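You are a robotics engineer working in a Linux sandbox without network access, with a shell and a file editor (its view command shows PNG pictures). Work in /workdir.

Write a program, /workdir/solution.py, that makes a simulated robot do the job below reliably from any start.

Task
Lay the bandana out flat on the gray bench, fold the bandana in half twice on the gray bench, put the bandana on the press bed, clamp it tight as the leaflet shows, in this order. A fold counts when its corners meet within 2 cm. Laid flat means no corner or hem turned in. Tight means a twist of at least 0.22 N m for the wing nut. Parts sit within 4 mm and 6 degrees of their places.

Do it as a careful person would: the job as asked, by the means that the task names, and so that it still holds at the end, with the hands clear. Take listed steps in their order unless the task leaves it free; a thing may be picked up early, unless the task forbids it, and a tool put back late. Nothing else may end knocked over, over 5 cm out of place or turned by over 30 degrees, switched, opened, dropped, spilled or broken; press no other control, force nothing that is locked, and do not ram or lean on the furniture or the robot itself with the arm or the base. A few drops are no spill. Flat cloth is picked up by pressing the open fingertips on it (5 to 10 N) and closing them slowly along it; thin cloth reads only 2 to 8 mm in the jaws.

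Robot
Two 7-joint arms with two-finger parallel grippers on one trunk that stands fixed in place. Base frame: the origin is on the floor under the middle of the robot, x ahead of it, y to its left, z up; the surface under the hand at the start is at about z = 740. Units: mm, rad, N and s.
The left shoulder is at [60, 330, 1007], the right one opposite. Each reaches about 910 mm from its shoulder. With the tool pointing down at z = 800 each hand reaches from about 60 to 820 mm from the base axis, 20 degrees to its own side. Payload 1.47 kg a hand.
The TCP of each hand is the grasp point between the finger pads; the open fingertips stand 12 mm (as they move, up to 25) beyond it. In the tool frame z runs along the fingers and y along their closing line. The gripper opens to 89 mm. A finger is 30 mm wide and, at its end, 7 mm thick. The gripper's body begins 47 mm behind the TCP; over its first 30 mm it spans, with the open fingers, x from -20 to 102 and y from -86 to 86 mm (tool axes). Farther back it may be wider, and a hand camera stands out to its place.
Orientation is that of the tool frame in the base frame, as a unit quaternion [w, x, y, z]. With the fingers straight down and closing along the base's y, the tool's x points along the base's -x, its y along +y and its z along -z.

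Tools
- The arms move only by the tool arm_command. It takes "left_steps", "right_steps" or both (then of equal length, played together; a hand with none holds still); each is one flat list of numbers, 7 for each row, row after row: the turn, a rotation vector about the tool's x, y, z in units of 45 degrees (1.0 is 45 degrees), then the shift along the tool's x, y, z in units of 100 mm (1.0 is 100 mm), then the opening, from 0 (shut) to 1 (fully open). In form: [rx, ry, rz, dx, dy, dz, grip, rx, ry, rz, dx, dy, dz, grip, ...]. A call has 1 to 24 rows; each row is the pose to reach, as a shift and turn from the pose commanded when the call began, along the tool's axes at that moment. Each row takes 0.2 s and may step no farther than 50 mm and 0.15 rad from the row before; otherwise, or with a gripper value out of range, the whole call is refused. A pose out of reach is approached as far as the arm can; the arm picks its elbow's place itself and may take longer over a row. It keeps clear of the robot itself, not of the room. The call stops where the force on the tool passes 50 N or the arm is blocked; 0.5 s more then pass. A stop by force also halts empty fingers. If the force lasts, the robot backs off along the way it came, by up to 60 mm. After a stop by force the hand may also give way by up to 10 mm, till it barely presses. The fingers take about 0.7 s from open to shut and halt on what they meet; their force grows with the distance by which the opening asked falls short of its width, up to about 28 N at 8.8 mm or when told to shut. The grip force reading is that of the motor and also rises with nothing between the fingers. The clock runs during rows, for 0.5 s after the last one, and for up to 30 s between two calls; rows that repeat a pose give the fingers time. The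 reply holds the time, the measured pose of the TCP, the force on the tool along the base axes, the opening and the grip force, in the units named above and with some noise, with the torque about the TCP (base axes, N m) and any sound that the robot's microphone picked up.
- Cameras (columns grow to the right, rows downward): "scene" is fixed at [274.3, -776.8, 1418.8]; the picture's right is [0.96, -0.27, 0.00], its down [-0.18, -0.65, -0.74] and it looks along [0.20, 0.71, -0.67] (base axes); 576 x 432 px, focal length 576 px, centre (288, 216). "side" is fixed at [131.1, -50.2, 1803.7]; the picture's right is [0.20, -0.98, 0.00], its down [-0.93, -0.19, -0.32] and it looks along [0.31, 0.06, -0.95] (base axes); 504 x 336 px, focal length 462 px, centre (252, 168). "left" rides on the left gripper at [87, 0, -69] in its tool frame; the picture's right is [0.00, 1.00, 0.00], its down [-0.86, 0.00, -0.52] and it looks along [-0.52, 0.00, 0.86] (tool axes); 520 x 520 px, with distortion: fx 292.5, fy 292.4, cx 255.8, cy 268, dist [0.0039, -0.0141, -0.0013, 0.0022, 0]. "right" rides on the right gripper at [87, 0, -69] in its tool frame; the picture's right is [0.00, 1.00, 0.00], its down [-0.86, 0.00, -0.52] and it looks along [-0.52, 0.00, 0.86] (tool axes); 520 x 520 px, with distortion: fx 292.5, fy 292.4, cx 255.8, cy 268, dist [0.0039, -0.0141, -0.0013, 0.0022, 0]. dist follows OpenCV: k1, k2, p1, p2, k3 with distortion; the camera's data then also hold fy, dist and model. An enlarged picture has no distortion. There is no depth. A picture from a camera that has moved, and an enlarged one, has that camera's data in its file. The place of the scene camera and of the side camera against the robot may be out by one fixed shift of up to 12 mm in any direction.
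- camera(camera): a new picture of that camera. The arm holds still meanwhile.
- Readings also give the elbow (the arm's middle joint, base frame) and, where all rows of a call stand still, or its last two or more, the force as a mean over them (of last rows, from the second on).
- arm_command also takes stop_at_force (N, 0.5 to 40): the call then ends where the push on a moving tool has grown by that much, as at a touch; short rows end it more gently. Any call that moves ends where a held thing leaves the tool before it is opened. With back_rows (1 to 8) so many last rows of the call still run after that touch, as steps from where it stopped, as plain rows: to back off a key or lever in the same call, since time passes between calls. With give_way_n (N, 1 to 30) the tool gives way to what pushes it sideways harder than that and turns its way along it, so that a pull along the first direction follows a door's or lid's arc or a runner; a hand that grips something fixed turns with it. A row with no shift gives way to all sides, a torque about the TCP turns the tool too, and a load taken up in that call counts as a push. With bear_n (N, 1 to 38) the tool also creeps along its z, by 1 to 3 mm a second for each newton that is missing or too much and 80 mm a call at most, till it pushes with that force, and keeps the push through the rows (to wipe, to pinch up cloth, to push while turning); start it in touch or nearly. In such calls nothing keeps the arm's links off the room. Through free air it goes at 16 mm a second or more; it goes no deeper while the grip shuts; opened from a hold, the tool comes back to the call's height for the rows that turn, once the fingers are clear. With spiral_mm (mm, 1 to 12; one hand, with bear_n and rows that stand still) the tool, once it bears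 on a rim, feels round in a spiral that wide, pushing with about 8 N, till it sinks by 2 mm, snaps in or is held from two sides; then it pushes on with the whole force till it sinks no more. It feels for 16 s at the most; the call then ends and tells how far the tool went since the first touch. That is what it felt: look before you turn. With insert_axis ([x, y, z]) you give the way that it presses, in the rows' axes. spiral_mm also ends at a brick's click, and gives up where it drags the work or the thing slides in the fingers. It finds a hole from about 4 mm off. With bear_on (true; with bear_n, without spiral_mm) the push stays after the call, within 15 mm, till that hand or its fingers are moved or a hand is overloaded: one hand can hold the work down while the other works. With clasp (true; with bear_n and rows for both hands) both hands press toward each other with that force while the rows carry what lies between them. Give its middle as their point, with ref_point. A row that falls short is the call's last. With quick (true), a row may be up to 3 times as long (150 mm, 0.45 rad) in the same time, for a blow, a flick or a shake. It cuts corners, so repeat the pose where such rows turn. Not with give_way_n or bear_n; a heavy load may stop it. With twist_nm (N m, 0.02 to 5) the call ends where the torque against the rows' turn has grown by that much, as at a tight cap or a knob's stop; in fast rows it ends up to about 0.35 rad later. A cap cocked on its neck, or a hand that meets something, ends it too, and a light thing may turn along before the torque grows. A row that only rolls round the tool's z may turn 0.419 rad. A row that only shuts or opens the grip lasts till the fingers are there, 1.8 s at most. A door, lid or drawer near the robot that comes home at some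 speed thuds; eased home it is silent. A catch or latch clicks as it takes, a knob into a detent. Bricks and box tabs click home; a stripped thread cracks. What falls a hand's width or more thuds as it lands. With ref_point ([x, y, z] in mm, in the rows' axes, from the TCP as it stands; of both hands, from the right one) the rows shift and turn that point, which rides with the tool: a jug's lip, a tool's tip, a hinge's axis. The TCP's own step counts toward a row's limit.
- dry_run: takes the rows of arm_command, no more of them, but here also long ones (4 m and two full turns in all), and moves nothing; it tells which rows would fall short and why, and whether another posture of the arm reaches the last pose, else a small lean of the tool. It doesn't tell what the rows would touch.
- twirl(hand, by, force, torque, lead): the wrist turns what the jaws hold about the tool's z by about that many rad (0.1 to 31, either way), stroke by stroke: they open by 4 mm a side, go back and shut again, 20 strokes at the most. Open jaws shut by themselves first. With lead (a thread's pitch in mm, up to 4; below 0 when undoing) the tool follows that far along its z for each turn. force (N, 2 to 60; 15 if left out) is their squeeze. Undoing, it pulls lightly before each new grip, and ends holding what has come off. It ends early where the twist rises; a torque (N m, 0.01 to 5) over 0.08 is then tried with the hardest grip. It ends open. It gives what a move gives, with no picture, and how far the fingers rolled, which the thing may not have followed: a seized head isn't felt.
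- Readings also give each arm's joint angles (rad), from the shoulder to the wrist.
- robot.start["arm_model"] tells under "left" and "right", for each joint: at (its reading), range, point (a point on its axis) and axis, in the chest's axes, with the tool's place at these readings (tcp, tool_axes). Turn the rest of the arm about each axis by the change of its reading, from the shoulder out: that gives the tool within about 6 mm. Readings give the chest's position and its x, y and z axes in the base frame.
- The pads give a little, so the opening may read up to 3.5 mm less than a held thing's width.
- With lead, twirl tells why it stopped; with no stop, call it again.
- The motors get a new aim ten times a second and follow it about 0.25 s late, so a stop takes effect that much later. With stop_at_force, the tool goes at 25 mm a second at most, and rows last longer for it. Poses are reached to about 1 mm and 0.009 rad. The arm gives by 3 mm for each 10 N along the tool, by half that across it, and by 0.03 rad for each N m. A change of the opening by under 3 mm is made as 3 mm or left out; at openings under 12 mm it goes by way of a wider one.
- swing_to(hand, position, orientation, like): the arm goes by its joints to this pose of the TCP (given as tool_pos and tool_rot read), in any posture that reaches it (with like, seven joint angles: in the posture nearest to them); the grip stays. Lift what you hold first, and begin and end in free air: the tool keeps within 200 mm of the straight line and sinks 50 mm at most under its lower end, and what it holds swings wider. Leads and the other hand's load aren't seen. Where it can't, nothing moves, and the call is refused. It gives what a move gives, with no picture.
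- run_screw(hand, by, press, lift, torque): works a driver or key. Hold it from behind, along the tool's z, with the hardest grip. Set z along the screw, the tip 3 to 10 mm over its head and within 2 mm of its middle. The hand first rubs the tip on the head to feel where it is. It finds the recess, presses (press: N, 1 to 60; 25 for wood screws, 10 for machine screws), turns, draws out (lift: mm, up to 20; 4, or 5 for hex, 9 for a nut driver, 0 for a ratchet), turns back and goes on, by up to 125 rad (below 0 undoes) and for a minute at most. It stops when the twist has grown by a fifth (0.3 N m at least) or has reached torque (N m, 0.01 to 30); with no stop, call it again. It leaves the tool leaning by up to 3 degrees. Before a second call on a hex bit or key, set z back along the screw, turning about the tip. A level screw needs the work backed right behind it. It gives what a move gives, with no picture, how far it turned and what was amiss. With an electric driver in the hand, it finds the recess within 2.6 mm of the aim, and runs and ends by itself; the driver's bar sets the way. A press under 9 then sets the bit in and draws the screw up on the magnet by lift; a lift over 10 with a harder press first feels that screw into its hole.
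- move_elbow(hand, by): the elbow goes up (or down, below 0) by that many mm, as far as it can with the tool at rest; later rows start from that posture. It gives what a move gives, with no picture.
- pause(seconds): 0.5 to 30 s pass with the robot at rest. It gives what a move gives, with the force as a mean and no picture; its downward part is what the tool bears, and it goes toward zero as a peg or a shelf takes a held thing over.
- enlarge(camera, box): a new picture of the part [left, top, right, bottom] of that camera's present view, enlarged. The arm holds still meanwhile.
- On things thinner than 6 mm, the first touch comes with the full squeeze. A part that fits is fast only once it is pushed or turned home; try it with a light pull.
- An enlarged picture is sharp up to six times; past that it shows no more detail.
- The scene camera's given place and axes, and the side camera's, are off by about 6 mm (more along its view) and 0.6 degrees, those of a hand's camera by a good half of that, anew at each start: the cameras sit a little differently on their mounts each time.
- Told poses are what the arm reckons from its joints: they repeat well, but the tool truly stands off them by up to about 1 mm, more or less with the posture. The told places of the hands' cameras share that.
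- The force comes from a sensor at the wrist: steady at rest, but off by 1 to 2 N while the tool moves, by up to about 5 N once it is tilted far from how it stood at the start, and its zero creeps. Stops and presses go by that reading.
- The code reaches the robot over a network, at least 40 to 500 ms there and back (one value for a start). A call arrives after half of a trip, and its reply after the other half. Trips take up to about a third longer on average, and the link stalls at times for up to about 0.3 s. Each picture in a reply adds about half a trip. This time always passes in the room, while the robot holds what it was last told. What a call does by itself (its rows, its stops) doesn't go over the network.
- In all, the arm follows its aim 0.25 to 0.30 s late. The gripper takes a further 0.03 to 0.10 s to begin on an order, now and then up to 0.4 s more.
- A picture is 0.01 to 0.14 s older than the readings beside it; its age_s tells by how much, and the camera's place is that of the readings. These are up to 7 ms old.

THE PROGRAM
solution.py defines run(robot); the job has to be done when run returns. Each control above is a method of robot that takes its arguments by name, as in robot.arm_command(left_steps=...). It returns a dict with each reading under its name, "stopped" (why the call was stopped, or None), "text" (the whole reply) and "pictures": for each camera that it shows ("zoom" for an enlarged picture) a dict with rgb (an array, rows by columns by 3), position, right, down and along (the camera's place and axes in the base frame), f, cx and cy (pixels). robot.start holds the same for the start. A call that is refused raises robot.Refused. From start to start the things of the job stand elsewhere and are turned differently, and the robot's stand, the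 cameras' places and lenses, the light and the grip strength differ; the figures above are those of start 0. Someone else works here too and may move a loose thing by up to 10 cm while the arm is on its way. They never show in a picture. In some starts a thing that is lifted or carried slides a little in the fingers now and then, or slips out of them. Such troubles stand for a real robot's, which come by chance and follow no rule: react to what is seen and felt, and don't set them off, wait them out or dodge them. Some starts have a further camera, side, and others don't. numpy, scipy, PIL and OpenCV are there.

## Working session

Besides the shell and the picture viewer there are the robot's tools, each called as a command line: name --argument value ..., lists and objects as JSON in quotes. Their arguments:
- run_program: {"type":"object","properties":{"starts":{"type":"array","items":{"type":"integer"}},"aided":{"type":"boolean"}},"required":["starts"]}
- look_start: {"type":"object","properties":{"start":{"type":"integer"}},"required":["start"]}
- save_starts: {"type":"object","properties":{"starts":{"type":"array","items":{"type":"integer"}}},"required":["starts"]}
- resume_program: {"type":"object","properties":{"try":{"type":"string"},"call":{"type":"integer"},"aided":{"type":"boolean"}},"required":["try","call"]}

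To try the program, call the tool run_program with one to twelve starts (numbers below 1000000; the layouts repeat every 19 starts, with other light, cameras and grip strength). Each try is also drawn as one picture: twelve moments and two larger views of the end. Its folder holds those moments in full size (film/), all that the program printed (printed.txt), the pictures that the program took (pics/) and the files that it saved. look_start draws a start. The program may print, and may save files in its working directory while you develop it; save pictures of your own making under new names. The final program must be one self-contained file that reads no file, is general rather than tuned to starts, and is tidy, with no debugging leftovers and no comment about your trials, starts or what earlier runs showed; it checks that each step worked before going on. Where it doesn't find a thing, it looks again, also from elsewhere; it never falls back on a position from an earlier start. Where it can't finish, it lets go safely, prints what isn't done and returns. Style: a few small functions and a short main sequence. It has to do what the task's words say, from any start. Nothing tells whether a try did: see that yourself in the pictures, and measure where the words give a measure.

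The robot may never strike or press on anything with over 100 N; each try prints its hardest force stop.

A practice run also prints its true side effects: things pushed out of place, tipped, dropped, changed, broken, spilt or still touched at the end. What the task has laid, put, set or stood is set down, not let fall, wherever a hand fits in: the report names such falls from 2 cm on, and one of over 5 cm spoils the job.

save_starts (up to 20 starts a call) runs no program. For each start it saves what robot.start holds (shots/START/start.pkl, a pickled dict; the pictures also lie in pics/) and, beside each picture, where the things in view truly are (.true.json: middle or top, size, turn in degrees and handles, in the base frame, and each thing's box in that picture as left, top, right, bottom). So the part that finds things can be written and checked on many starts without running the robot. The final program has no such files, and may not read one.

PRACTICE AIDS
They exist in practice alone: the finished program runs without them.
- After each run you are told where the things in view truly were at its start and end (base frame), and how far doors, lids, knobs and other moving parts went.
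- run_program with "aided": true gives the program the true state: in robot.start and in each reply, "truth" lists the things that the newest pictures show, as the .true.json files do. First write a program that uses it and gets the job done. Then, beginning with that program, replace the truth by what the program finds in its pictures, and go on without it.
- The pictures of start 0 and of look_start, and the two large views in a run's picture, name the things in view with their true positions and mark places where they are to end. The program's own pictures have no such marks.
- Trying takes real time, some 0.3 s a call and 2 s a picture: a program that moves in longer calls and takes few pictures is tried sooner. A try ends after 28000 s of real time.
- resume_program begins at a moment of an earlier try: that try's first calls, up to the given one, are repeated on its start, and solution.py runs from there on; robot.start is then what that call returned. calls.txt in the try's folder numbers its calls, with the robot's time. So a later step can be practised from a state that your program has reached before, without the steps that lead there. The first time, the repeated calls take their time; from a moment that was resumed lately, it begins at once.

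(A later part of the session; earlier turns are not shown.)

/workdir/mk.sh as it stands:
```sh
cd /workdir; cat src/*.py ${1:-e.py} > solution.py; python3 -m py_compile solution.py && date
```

```bash
cd /workdir && cat src/d_see.py src/e_parts.py
```

```text
# ---------------------------------------------------------------- seeing the parts

def circle(diameter):
    return diameter / 2 * np.exp(2j * np.pi * np.linspace(0, 1, 49))


def mirrored(*points):
    line = np.array([complex(x, y) for x, y in points])
    return [line, line.conj()]


LYING = [*mirrored((-7.5, 8), (-5.6, 13), (5, 18.9), (8.4, 18.2), (9.9, 16.6), (9.7, 12), (8.4, 10.8), (1, 7.2)),
         *mirrored((-10.5, 0), (-10.5, 8), (1, 8), (1, 0))]
STANDING = [circle(16), circle(9), *mirrored((1.6, 7.5), (1.6, 20), (-1.6, 20), (-1.6, 7.5))]
LEANING = [*(0.85 * line.real + 1j * line.imag for line in LYING[:2]), *mirrored((-9, 8), (1, 8), (4, 5.6), (5.2, 0)),
           *(0.53 * ring.real - 9 + 1j * ring.imag for ring in (circle(16), circle(9)))]
TOPPLED = [circle(16), circle(8), *mirrored((0, 8), (0, 13), (5, 19))]
# Outlines from above, as lines in the complex plane; a lying nut's wings point along the real axis.
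SHAPES = {'stud': [[circle(6), circle(8)]], 'peg': [[circle(11.2), circle(13.4)]], 'hole': [[circle(8.2), circle(9.4)]],
          'collar': [[circle(21), circle(8.4)]], 'washer': [[circle(23), circle(8.8)]], 'puck': [[circle(36.4), circle(13.6)]],
          'plate': [mirrored((-153, 0), (-153, 13), (-61, 13), (0, 63), (61, 13), (153, 13), (153, 0))],
          'bar': [mirrored((-156, 0), (-156, 14), (156, 14), (156, 0))], 'nut': [LYING, STANDING, TOPPLED, LEANING],
          'wings': [STANDING]}
TURNS = {'nut': range(0, 360, 6), 'wings': range(0, 180, 4), 'plate': range(-90, 90, 2), 'bar': range(-90, 90, 2)}


def edge_field(plan, blur):
    """Direction of the edges, as a doubled angle, and how distinct they are."""
    smooth = cv2.GaussianBlur(np.log(plan.rgb.clip(0, 255) + 20), (0, 0), blur)
    slope = cv2.Sobel(smooth, cv2.CV_32F, 1, 0) + 1j * cv2.Sobel(smooth, cv2.CV_32F, 0, 1)
    power, inside = (abs(slope) ** 2).sum(axis=2), morph(plan.seen, cv2.MORPH_ERODE, 11)
    field = -(slope ** 2).sum(axis=2) / (power + 12 * np.median(power[inside]) + 1e-3) * inside
    return np.float32(np.dstack([field.real, field.imag]))


def stencil(lines, factor):
    half = int(max(abs(line).max() for line in lines) * abs(factor)) + 2
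    kernel, total = np.zeros((2 * half + 1, 2 * half + 1), complex), 0
    for line in lines:
        steps = np.diff(line * factor)
        points = (line[:-1] * factor + steps * np.linspace(0, 1, 200)[:, None]) + half * (1 + 1j)
        np.add.at(kernel, (np.int32(points.imag + 0.5), np.int32(points.real + 0.5)), steps ** 2 / abs(steps) / 200)
        total += abs(steps).sum()
    return np.float32(np.dstack([kernel.real, kernel.imag]) / total)


class Match:
    """The best fit of a kind of part in a plan."""

    def __init__(self, plan, kind, allowed=1.0, sizes=(1.0,)):
        field, self.score = edge_field(plan, 0.5 + 0.25 * plan.scale), -1.0
        for shape in SHAPES[kind]:
            for angle in TURNS.get(kind, [0]):
                for size in sizes:
                    kernel = stencil(shape, plan.scale * size * np.exp(1j * np.radians(angle)))
                    padded = cv2.copyMakeBorder(field, *4 * [len(kernel) // 2], cv2.BORDER_CONSTANT)
                    scores = cv2.GaussianBlur(cv2.matchTemplate(padded, kernel, cv2.TM_CCORR), (0, 0), 0.25 * plan.scale) * allowed
                    scores *= 0.85 if shape is TOPPLED else 1
                    _, score, _, pixel = cv2.minMaxLoc(scores)
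                    if score > self.score:
                        self.score, self.xy, self.shape, self.angle, self.size = score, plan.xy(pixel), shape, angle, size

    def is_post(self, plan):
        """The board's empty posts are round like a nut, but have no dark hole."""
        reach = np.linalg.norm(plan.grid - self.xy, axis=2)
        return self.shape is TOPPLED and np.percentile(plan.light[reach < 6], 15) > 0.75 * np.median(plan.light[(reach > 10) & (reach < 16)])


# ---------------------------------------------------------------- handling the parts

# Width between the jaws, height of the face that is looked at, and how high the fingertips grip over what the part lies on.
PARTS = {'collar': (22, 6, 0), 'plate': (14, 14, 1), 'puck': (38, 18, 2), 'bar': (28, 16, 3), 'washer': (24, 2, -5.5), 'nut': (16, 8, 0.5)}
LONG = ('plate', 'bar')
POSTS = {'collar': 6, 'washer': 8}          # how high the parts board holds them
CORNER = 14.6                               # from the middle of a fingertip to its corner
# Where to look, from the middle of the press: the parts board and all round it, the free bench, and the press.
TILES = [(x, y) for x in (-130, 50, 230) for y in (570, 730, 890)] + [(x, y) for x in (-120, 70) for y in (400, 230, 60, -110)]
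WIDE_TILES = [(0, 820), (0, 650), (0, 480), (0, 280), (0, 0)]


def square(xy, z, half):
    return [[xy[0] + a * half, xy[1] + b * half, z] for a in (-1, 1) for b in (-1, 1)]


def likely(plan, kind):
    """Where a plan has the colour of a kind of part."""
    if kind == 'collar':
        return cv2.blur(plan.light, (25, 25)) < 0.75 * cv2.blur(plan.light, (81, 81))
    if kind in ('washer', 'nut'):
        return plan.seen
    wood = plan.warmth > np.median(plan.warmth[plan.seen]) + 0.15
    return morph(morph(wood, cv2.MORPH_CLOSE, int(25 * plan.scale) | 1), cv2.MORPH_ERODE, int((50 if kind == 'plate' else 8) * plan.scale) | 1)


class Shop:
    """Finds the press's parts and moves them: the left hand fetches them to a spot between the arms, the right one mounts them."""

    def __init__(self, arms, press):
        self.arms, self.press = arms, press
        self.spot = np.array([min(press[0] - 30, 470), press[1] + 260])
        self.studs, self.mounted, self.posts = [], [], []
        self.busy, self.under, self.top = None, 0.0, BED

    def rest(self, h):
        return pose(self.press + [-40, 195 + 455 * SIDE[h]], 900, 135 * SIDE[h] + 45, 40)

    def hop(self, h, goal, clear=820.0):
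        """Goes up, across on the robot's side of the leaflet, and down, while the other hand makes room."""
        arms, other = self.arms, HANDS[h == 'left']
        legs = self.route(h, goal, clear)
        if self.busy != h:
            away = self.route(other, self.rest(other), 880)
            legs = away[:-2] + [{**leg, **away[-1]} for leg in legs]
        self.busy = h
        if not arms.travel(*legs, turn=7):
            raise Trouble('a hand was stopped on its way')
        arms.straighten()

    def route(self, h, goal, clear):
        now, lane = self.arms.at[h], self.press[0] - 10
        z = max(now[2], goal[2], clear)
        legs = [but(now, z=z), but(goal, z=z), goal]
        if abs(now[1] - goal[1]) > 120 or abs(now[3] - goal[3]) > 30 and max(now[0], goal[0]) > lane + 160:
            legs[1:1] = [but(p, xy=[min(p[0], lane), p[1]]) for p in legs[:2]]
        return [{h: p} for p, before in zip(legs, [now + 2] + legs) if norm(p - before) > 1 or p is goal]

    def facing(self, h, xy, z):
        """The yaw from which a hand looks at a place."""
        yaws = (180, 270) if h == 'left' else (-90, -180)
        return min(yaws, key=lambda y: abs(self.arms.chain[h].leaning(pose(xy + 110 * way(y), z, y, 0))[4:6]).sum())

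    def closer(self, h, kind, xy, z, yaw=None):
        """Fits a part's outline from straight above; None if it is not there."""
        winged = kind in ('nut', 'wings')
        for _ in range(3):
            turn = self.facing(h, xy, z + 66) if yaw is None else yaw
            self.hop(h, pose(xy + 87 * way(turn), z + 66, turn, 40), 845 if xy[1] < self.press[1] + 120 else 0)
            plan = Plan(self.arms.close_up(h, square(xy, z, 32), 0), xy, 38, z, 3 if winged else 6)
            match = Match(plan, kind, sizes=(0.955, 1.005) if winged else (0.96, 1.0, 1.04))
            match.plan, match.z = plan, z
            log('CLOSER', h, kind, '%.2f' % match.score, match.xy, 'off %.1f' % norm(match.xy - xy), match.angle, [s is match.shape for s in SHAPES[kind]].index(True), match.size)
            if match.score < (0.36 if winged else 0.55) or kind == 'nut' and match.is_post(plan):
                return None
            if norm(match.xy - xy) < (11 if winged else 7) or yaw is not None:
                return match
            xy = match.xy

    def calibrate(self, h, kind, xy, z):
        """Looks at a round thing from opposite sides, which shows how the camera sits on the hand; returns its place."""
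        for _ in range(3):
            views = [self.closer(h, kind, xy, z, yaw * SIDE[h]) for yaw in ((90, 270) if h == 'left' else (270, 90))]
            if all(views) and norm(views[0].xy - views[1].xy) < 24:
                xy = (views[0].xy + views[1].xy) / 2
                self.arms.lens_shift[h] += self.arms.rot[h].T @ np.r_[xy - views[1].xy, 0]
                log('CALIBRATED', h, xy, self.arms.lens_shift[h])
                return xy
        raise Trouble('a camera could not be checked')

    def calibrate_left(self):
        collar = self.search('collar', self.press + [-85, 685])[1]
        self.calibrate('left', 'collar', collar.xy, collar.z)

    def examine(self, h, kind, xy, angle=0.0, floor=BENCH):
        """A close look at a part that lies about here; a long part is placed by its two holes."""
        z = floor + PARTS[kind][1]
        if kind not in LONG:
            return self.closer(h, kind, xy, z)
        ends = []
        for s in (-1, 1):
            ends.append(self.closer(h, 'hole', xy + s * STUDS_APART / 2 * way(angle), z))
            if not ends[-1]:
                return None
        if abs(norm(ends[1].xy - ends[0].xy) - STUDS_APART) < 5:
            ends[0].xy, ends[0].angle = (ends[0].xy + ends[1].xy) / 2, heading(ends[1].xy - ends[0].xy)
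            return ends[0]

    def scan(self, h, kind, xy):
        """Looks for a part round a place."""
        long, rel = kind in LONG, xy - self.press
        floor = BENCH + ((4 if kind == 'nut' else 12) if rel[1] > 480 else 0 if rel[1] > 120 else 16)
        z, half = floor + PARTS[kind][1], 280 if long else 125
        self.hop(h, view_pose(xy, 430, 270 * SIDE[h], 40) if long else view_pose(xy, 330, self.facing(h, xy, 960), 40))
        plan = Plan(self.arms.close_up(h, square(xy, z, half - 5), 0), xy, half, z, 0.4 if long else 1.6)
        x, y = np.moveaxis(plan.grid - self.press, 2, 0)
        allowed = likely(plan, kind) & (x > -212) & ((x < 185) | (y > 480) | (y < 0))
        for place in self.mounted * (not long):
            allowed &= np.linalg.norm(plan.grid - place, axis=2) > 22
        for _ in range(5 if kind == 'nut' else 3):
            match = Match(plan, kind, allowed)
            log('TILE', kind, rel, '%.2f' % match.score, match.xy, match.angle)
            if match.score < (0.3 if kind == 'nut' else 0.36):
                return None
            detail = plan if long else Plan(self.arms.close_up(h, square(match.xy, z, 30), 0), match.xy, 34, z, 3)
            check = match if long else Match(detail, kind)
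            log('CHECK', '%.2f' % check.score)
            if check.score > 0.38 and not check.is_post(detail) if kind == 'nut' else check.score > 0.48:
                return self.examine(h, kind, match.xy, match.angle, floor)
            allowed &= np.linalg.norm(plan.grid - match.xy, axis=2) > 15

    def search(self, kind, hint):
        """Looks for a part where it is expected and then ever farther off; returns the hand that found it, and the part."""
        tiles = sorted(self.press + (WIDE_TILES if kind in LONG else TILES), key=lambda xy: norm(xy - hint))
        for xy in [np.clip(hint, self.press + [-130, -110], self.press + [230 if hint[1] > self.press[1] + 560 else 70, 890]), *tiles, *tiles[:4]]:
            h = HANDS[int(xy[1] < self.press[1] + 200)]
            part = self.scan(h, kind, xy)
            if part:
                return h, part
        raise Missing('no %s is to be seen' % kind)

    def free_grip(self, h, kind, part, tried):
        """The place and yaw at which the open fingers find the most room beside a part."""
        arms, width = self.arms, 44 if kind == 'nut' else PARTS[kind][0]
        if kind in LONG:
            return pose(part.xy, part.z, nearest(part.angle, 180 * SIDE[h]), width + 14)
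        plan, (low, high), options = part.plan, arms.yaw_range(h, part.xy), []
        clutter = abs(np.log(plan.light / np.median(plan.light[plan.seen]))) * 0.7 + abs(plan.warmth - np.median(plan.warmth[plan.seen]))
        finger = np.array([[a, s * (width / 2 + b)] for a in np.linspace(-16, 16, 9) for b in (2, 7, 13) for s in (-1, 1)])
        usual = 270 if part.xy[0] > self.press[0] + 130 and kind == 'nut' else 180
        for yaw in (y * SIDE[h] for y in range(90, 315, 15) if low < y * SIDE[h] < high):
            p = pose(part.xy, part.z, yaw, width + 12)
            index = plan.index(part.xy + finger @ [way(yaw), way(yaw + 90)])
            cost = 20 * np.maximum(clutter[index] * plan.seen[index] - 0.3, 0).mean() + abs(arms.chain[h].leaning(p)[5]) / 3
            options.append((cost + abs(abs(yaw) - usual) / 150 + sum(abs(nearest(yaw, y) - y) < 40 for y in tried), p))
        return min(options, key=lambda o: o[0])[1]

    def pick(self, h, kind, grip, height=20.0, post=0.0):
        """Feels for what the part lies on, grips it and lifts it."""
        arms, (width, _, over) = self.arms, PARTS[kind]
        grip = arms.chain[h].leaning(grip)
        upright, aslant = way(abs(grip[4]))
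        self.hop(h, but(grip, dz=height), grip[2] + 45)
        arms.touch(h, height + 35, step=2.5)
        floor = arms.at[h][2] - CORNER * aslant + rise(grip[6]) * upright - 1
        post *= floor > BENCH + 5
        p = but(grip, z=floor + max(post + over, 0) + CORNER * aslant + 0.7 - rise(width) * upright)
        arms.play([{h: but(p, grip=w)} for w in (grip[6], grip[6], grip[6] - 5, grip[6] - 10, 0, 0)])
        log('PICK', h, kind, 'floor %.1f' % floor, arms.at[h], arms.width[h], arms.force[h])
        self.check_hold(h, kind)
        self.under = arms.at[h][2] + 0.1 * arms.force[h][2] - floor - post + PARTS[kind][1] * (kind == 'plate')
        if post:
            self.posts.append(np.r_[grip[:2] - CORNER * axes(grip)[:2, 0] * (aslant > 0), floor + post])
        arms.go(h, but(arms.at[h], dz=10), but(arms.at[h], dz=16 if kind == 'nut' else 36), step=13)
        self.check_hold(h, kind)
        if kind == 'nut' and arms.force[h][2] < -2.2:
            self.mounted.append(grip[:2])
            self.let_off(h, 18)
            raise Trouble('what was gripped is too heavy for a nut')

    def check_hold(self, h, kind):
        width = self.arms.width[h]
        if not (9 < width < 44 or abs(width - 3.2) < 0.7 if kind == 'nut' else abs(width - PARTS[kind][0]) < 3):
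            raise Trouble('the %s is not in the hand' % kind)

    def let_off(self, h, depth=0.0):
        """Lowers whatever the hand holds till it stands, and lets go."""
        arms = self.arms
        if depth and arms.width[h] > 1:
            arms.touch(h, depth, step=2.5)
        width, p = arms.width[h], arms.at[h]
        arms.play([{h: but(p, grip=width + more, dz=dz)} for more, dz in ((4, 0), (12, 0), (12, 0), (12, 10), (12, 40))])

    def carry(self, h, place, yaw):
        """Takes what the hand holds to a place, low but clear of the studs or the parts board, and sets it down."""
        (low, high), y = self.arms.yaw_range(h, place), self.arms.at[h][1] - self.press[1]
        clear = STUD_TOP + 30 if y < 120 else BENCH + 30 if y > 470 else BENCH
        self.hop(h, pose(place, BENCH + self.under + 12, np.clip(yaw, low + 10, high - 10), 0), clear + self.under)
        self.let_off(h, 30)

    def stand_up(self, nut, yaw):
        """Takes a lying nut by its wing tips and tips the hand till the nut stands."""
        arms, upright = self.arms, pose(self.spot, BENCH + 60, 70, 0)
        self.pick('left', 'nut', pose(nut.xy + 9 * way(nut.angle), nut.z, yaw, 50), 5)
        arms.go('left', but(arms.at['left'], z=upright[2]), upright, but(upright, tilt=-72), but(upright, tilt=-72, z=BENCH + 32), turn=7)
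        self.let_off('left', 22)
        arms.go('left', but(upright, dz=30, grip=arms.at['left'][6]), turn=7)

    def bring(self, kind, hint, place, tried):
        """Finds a part and sets it down at a place on the free bench, a nut standing."""
        h, part = self.search(kind, hint)
        grip = self.free_grip(h, kind, part, tried)
        tried.append(grip[3])
        self.pick(h, kind, grip, post=POSTS.get(kind, 0) * (len(tried) == 1))
        self.carry(h, place, 180 * SIDE[h] if kind in LONG else grip[3] + (nearest(-70 - part.angle, 0, 360) if kind == 'nut' else 0))
        nut = kind == 'nut' and self.examine('left', kind, place)
        if nut and nut.shape is not STANDING:
            low, high = self.arms.yaw_range('left', nut.xy)
            yaw = nearest(nut.angle + 180, (low + high) / 2, 360)
            if low < yaw < high:
                self.stand_up(nut, yaw)

    def recover(self, kind):
        """Sets down what a hand may still hold; returns where that hand is."""
        arms, h = self.arms, self.busy
        try:
            self.check_hold(h, kind)
            if arms.at[h][6] > 0:
                raise Trouble('the hand is open')
            self.carry(h, self.spot if arms.at[h][1] < self.press[1] + 120 else arms.at[h][:2], arms.at[h][3])
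        except Trouble:
            self.let_off(h)
        return arms.at[h][:2].copy()

    def find_studs(self):
        """Looks at both studs anew, as the press shifts easily."""
        for anew in (False, True):
            views = [self.closer('right', 'stud', xy, STUD_TOP) for xy in (persist(find_press, self.arms) if anew else self.studs)]
            if all(views) and abs(norm(views[0].xy - views[1].xy) - STUDS_APART) < 2:
                self.studs = [view.xy for view in views]
            if any(views):
                break
        log('STUDS', self.studs)

    def goal(self, end):
        return np.mean(self.studs, axis=0) if end is None else self.studs[end]

    def sits(self, kind, end, seat):
        """Whether a part is in its place on the press: rings are looked at, the rest is felt and pressed home."""
        if end is not None:
            ring = self.closer('right', kind, self.goal(end), seat + PARTS[kind][1])
            return bool(ring) and norm(ring.xy - self.goal(end)) < 3
        top = seat + PARTS[kind][1] * (2 if kind == 'plate' else 1)
        self.hop('right', pose(self.goal(end) + [15 * (kind == 'puck'), 0], top + 25, -90, 0), 860)
        self.arms.touch('right', 32, 10)
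        log('FELT', kind, top, self.arms.at['right'][2])
        self.top = self.arms.at['right'][2]
        return -5 < self.top - top < (9 if kind == 'plate' else 3.5)

    def fit(self, kind, hint, end=None, seat=None, place=None, there=False):
        """Has a part brought and, given a seat, mounts it on a stud or between them; after a miss or a slip it starts over."""
        place, hint, tried, upset = self.spot if place is None else place, self.press + hint, [], False
        for _ in range(16):
            try:
                if upset:
                    hint, upset = self.recover(kind), False
                    there = norm(hint - place) < 25
                    if seat and hint[1] < self.press[1] + 120 and self.sits(kind, end, seat):
                        break
                if kind == 'washer':
                    reach_over(self, hint, end, seat, tried)
                else:
                    if not there:
                        self.bring(kind, hint, place, tried)
                    if not seat:
                        return
                    there, hint = False, place
                    part = self.examine('right', kind, place, floor=BENCH + 3 * (kind == 'nut'))
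                    if not part or kind == 'nut' and part.shape is not STANDING:
                        continue
                    (start_nut if kind == 'nut' else slip_on)(self, kind, part, end, seat)
                if kind == 'nut' or self.sits(kind, end, seat):
                    break
                log('NOT SITTING')
                self.find_studs()
                hint = self.goal(end)
            except Trouble as trouble:
                log('RECOVER', trouble, self.busy, self.arms.at[self.busy], self.arms.width[self.busy])
                upset = True
        else:
            raise Missing('the %s could not be mounted' % kind)
        self.mounted.append(self.goal(end))
        if kind != 'nut':
            self.find_studs()



# ---------------------------------------------------------------- building the press

PECKS = [np.zeros(2)] * 2 + [radius * way(angle + 45 * radius) for radius in (1, 2) for angle in (0, 180, 90, 270)]


def lower_on(shop, h, kind, aim, top, seat):
    """Lowers the held part over its pins, pecking round for the hole, and lets go."""
    arms = shop.arms
    for k, offset in enumerate(PECKS):
        shop.hop(h, but(aim, xy=aim[:2] + offset, z=top + shop.under + 3, yaw=aim[3] + 0.25 * (k % 3 - 1) * (k > 1)), 0 if k else STUD_TOP + shop.under + 8)
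        torque = arms.torque[h]
        stuck = arms.touch(h, 9, 4 if kind == 'washer' else 6, 1.5) or norm((arms.torque[h] - torque)[:2]) > 0.08 and kind in LONG
        log('PECK', kind, k, stuck, arms.at[h][:2] - aim[:2], '%.1f' % (arms.at[h][2] - shop.under - top), arms.force[h], (arms.torque[h] - torque).round(2).tolist(), arms.width[h])
        shop.check_hold(h, kind)
        if stuck and (kind in LONG or arms.at[h][2] - shop.under > top - 4):
            continue
        if kind != 'washer':
            if not arms.touch(h, max(arms.at[h][2] - shop.under - seat - 4, 0.5), 6, 4.0):
                arms.touch(h, 9, 8, 1.5)
            log('SEAT', kind, '%.1f %.1f' % (seat, arms.at[h][2] - shop.under), arms.force[h], arms.torque[h], arms.width[h])
            shop.check_hold(h, kind)
        if kind == 'washer' or arms.at[h][2] - shop.under < seat + 10:
            return shop.let_off(h)
    raise Trouble('the %s does not go on' % kind)


def slip_on(shop, kind, part, end, seat):
    """The right hand picks a part up and mounts it; the plate's peg is gripped lengthwise, so that the plate cannot see-saw."""
    across = 90 * (kind == 'plate')
    yaw = heading(shop.studs[1] - shop.studs[0]) - 180 + across if end is None else -90
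    shop.pick('right', kind, pose(part.xy, part.z, nearest(part.angle + across, yaw) if kind in LONG else yaw, PARTS[kind][0] + 10), 18 if across else 3)
    lower_on(shop, 'right', kind, pose(shop.goal(end), 0, yaw, 0), seat + 14 if kind == 'puck' else STUD_TOP, seat)


def slanted(arms, xy, z, grip):
    """The pose in which the left hand points far out from its shoulder and has the low corners of its fingers at this place."""
    p = pose(xy, z, heading(xy - arms.chain['left'].shoulder[:2]) + 180, grip, -48)
    return but(p, xyz=p[:3] + CORNER * axes(p)[:, 0])


def lift_washer(shop, h, part, tried):
    """A washer that lies flat bears only the lightest squeeze; it is taken back to a post, or nearer to one."""
    arms, grip = shop.arms, shop.free_grip(h, 'washer', part, tried[-2:])
    opening, post = (23.4, 22.7)[len(tried) % 2], shop.posts[-1] if h == 'left' and shop.posts else np.r_[shop.spot, BENCH]
    tried.append(grip[3])
    shop.hop(h, but(grip, dz=8, grip=29), grip[2] + 45)
    arms.touch(h, 45, step=2)
    arms.play([{h: but(arms.at[h], grip=w)} for w in 4 * [29] + 3 * [opening]], bear_n=5)
    arms.go(h, but(arms.at[h], dz=8), step=4)
    log('SOFT', h, opening, arms.width[h], arms.reply[h + '_finger_force'])
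    if arms.width[h] > opening + 0.2:
        shop.hop(h, pose(post, post[2] + 8, grip[3], opening), max(arms.at[h][2] + 18, 775))
        arms.go(h, but(arms.at[h], z=post[2] + 0.5), step=2)
    arms.grip(h, 29, 29)


def reach_over(shop, hint, end, seat, tried):
    """Washers are too thin to be handed on, so the left hand takes one from its post to the stud, aiming by eye."""
    arms, stud = shop.arms, shop.goal(end)
    h, part = shop.search('washer', hint)
    post = next((p[2] - BENCH - 8 for p in shop.posts if norm(p[:2] - part.xy) < 4), 0 if tried else POSTS['washer'])
    if h == 'right' or not post:
        lift_washer(shop, h, part, tried)
        raise Trouble('the washer was not on a post')
    tried.append(180)
    arms.go('left', but(arms.at['left'], z=840))
    arms.swing('left', slanted(arms, part.xy, 820, 34))
    shop.pick('left', 'washer', slanted(arms, part.xy, part.z, 34), 5, post)
    held = stud - 24 * unit(stud - arms.chain['left'].shoulder[:2])
    for xy, z in ((shop.press + [0, 260], 860), (held, 860)):
        arms.swing('left', slanted(arms, xy, z, 0))
        shop.check_hold('left', 'washer')
    arms.go('left', but(arms.at['left'], z=STUD_TOP + shop.under + 10))
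    z = arms.at['left'][2] - shop.under + 2
    picture = arms.close_up('left', square(held, z, 18) + square(stud, STUD_TOP, 10), 0)
    ring, pin = Match(Plan(picture, held, 20, z, 6), 'washer', sizes=(0.96, 1, 1.04)), Match(Plan(picture, stud, 12, STUD_TOP, 6), 'stud', sizes=(0.96, 1.04))
    log('AIM', '%.2f %.2f' % (ring.score, pin.score), ring.xy - held, pin.xy - stud, ring.size, arms.at['left'])
    shift = pin.xy - ring.xy if min(ring.score, pin.score) > 0.4 else stud - held
    lower_on(shop, 'left', 'washer', but(arms.at['left'], xy=arms.at['left'][:2] + shift), STUD_TOP, seat)
    arms.go('left', but(arms.at['left'], z=880))
    arms.swing('left', slanted(arms, shop.press + [0, 260], 880, 40))
    arms.swing('left', shop.rest('left'))


def turn_nut(arms, strokes, torque, step, sinking):
    """Turns the nut between the open fingers by half turns; tells whether its twist reached the torque."""
    turn, back = [(0, 1, 0, 22), (0, 1, 0, 0), (180, step, 0, 0)], [(0, 1, sinking, 22), (0, 1, 0, 48), (-180, 23, 0, 48)]
    for k in range(strokes):
        if not (arms.twist('right', turn + back, twist_nm=torque) if step > 20 else arms.twist('right', turn, twist_nm=torque) and arms.twist('right', back)):
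            log('STOPPED', k, arms.at['right'], arms.force['right'], arms.torque['right'].round(3).tolist(), arms.width['right'], arms.reply['stopped'])
            break
    else:
        k = None
    arms.play([{'right': but(arms.at['right'], grip=w, dz=dz)} for w, dz in ((max(22, arms.at['right'][6]), 0), (48, 0), (48, 0), (48, 35))])
    return k is not None


def start_nut(shop, kind, nut, end, seat):
    """Picks a standing nut up, starts it on a stud and runs it down to just over its seat."""
    arms = shop.arms
    shop.pick('right', kind, pose(nut.xy, nut.z, nearest(nut.angle + 90, -110), 28), 12)
    shop.hop('right', pose(shop.goal(end), STUD_TOP + shop.under + 3, -40, 0), STUD_TOP + shop.under + 10)
    arms.touch('right', 12, 3, 1.0)
    log('NUT touch', arms.at['right'], shop.under, arms.force['right'])
    arms.twist('right', [(0, 1, 0, 0)] * 4 + [(250, 15, 0, 0)], bear_n=4, twist_nm=0.15)
    log('NUT first', arms.at['right'], arms.force['right'], arms.torque['right'], arms.reply['stopped'])
    shop.check_hold('right', kind)
    if arms.at['right'][2] - shop.under > STUD_TOP - 4:
        raise Trouble('the nut does not go on')
    arms.twist('right', [(0, 1, -1, 22), (0, 1, 0, 48), (-180, 23, 0, 48)])
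    turn_nut(arms, int((STUD_TOP - 8 - seat) / PITCH * 2), 0.12, 23, PITCH / 2)


def tighten(shop, end, seat, torque):
    """Looks how a nut's wings stand, and turns it on till it resists with a torque."""
    nut = shop.closer('right', 'wings', shop.goal(end), seat + 12)
    if not nut or norm(nut.xy - shop.goal(end)) > 6:
        raise Trouble('a nut is not on its stud')
    grip = pose((nut.xy + shop.goal(end)) / 2, seat + 2.5, nearest(nut.angle + 90, -110), 48)
    shop.hop('right', grip, 860)
    if not turn_nut(shop.arms, 14, torque, 9, 0):
        raise Trouble('a nut does not get tight')


def set_up(arms):
    """Finds the press and its studs, and checks how the cameras sit on the hands."""
    for h in HANDS:
        arms.swing(h, pose((420, 300 * SIDE[h]), 1050, 180 * SIDE[h], WIDE))
    studs = persist(find_press, arms)
    shop = Shop(arms, np.mean(studs, axis=0))
    shop.studs = [persist(shop.calibrate, 'right', 'stud', xy, STUD_TOP) for xy in studs]
    persist(shop.calibrate_left)
    arms.go('left', but(arms.at['left'], z=900))
    shop.busy = None
    return shop


def build_press(shop):
    """Collars, plate, puck, bar, washers and nuts, in the leaflet's order; the nuts are tightened in turn."""
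    press = shop.press
    shop.find_studs()
    shop.fit('plate', [0, 615])
    for end in (0, 1):
        shop.fit('collar', [0, 685], end, BED, press + [-130, 180])
    shop.fit('plate', [0, 260], None, BED + 7, there=True)
    shop.fit('puck', [-125, 555], None, shop.top - 14)
    shop.fit('bar', [0, 750], None, shop.top + 0.5)
    for end in (0, 1):
        shop.fit('washer', [115, 555], end, shop.top)
    shop.sits('bar', None, shop.top - 16)
    seat = shop.top + 2
    for end, hint in enumerate(([-130, 650], [230, 650])):
        shop.fit('nut', hint, end, seat)
    for end, torque in ((1, 0.1), (0, 0.3), (1, 0.3), (0, 0.3)):
        persist(tighten, shop, end, seat, torque)
```

```bash
cd /workdir && ./mk.sh && nproc && uptime && df -h . | tail -1
```

```text
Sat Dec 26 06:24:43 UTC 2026
2
 06:24:43 up 16:56,  0 users,  load average: 0.17, 0.34, 0.18
/dev/vda        252G  6.7G   75G   9% /
```

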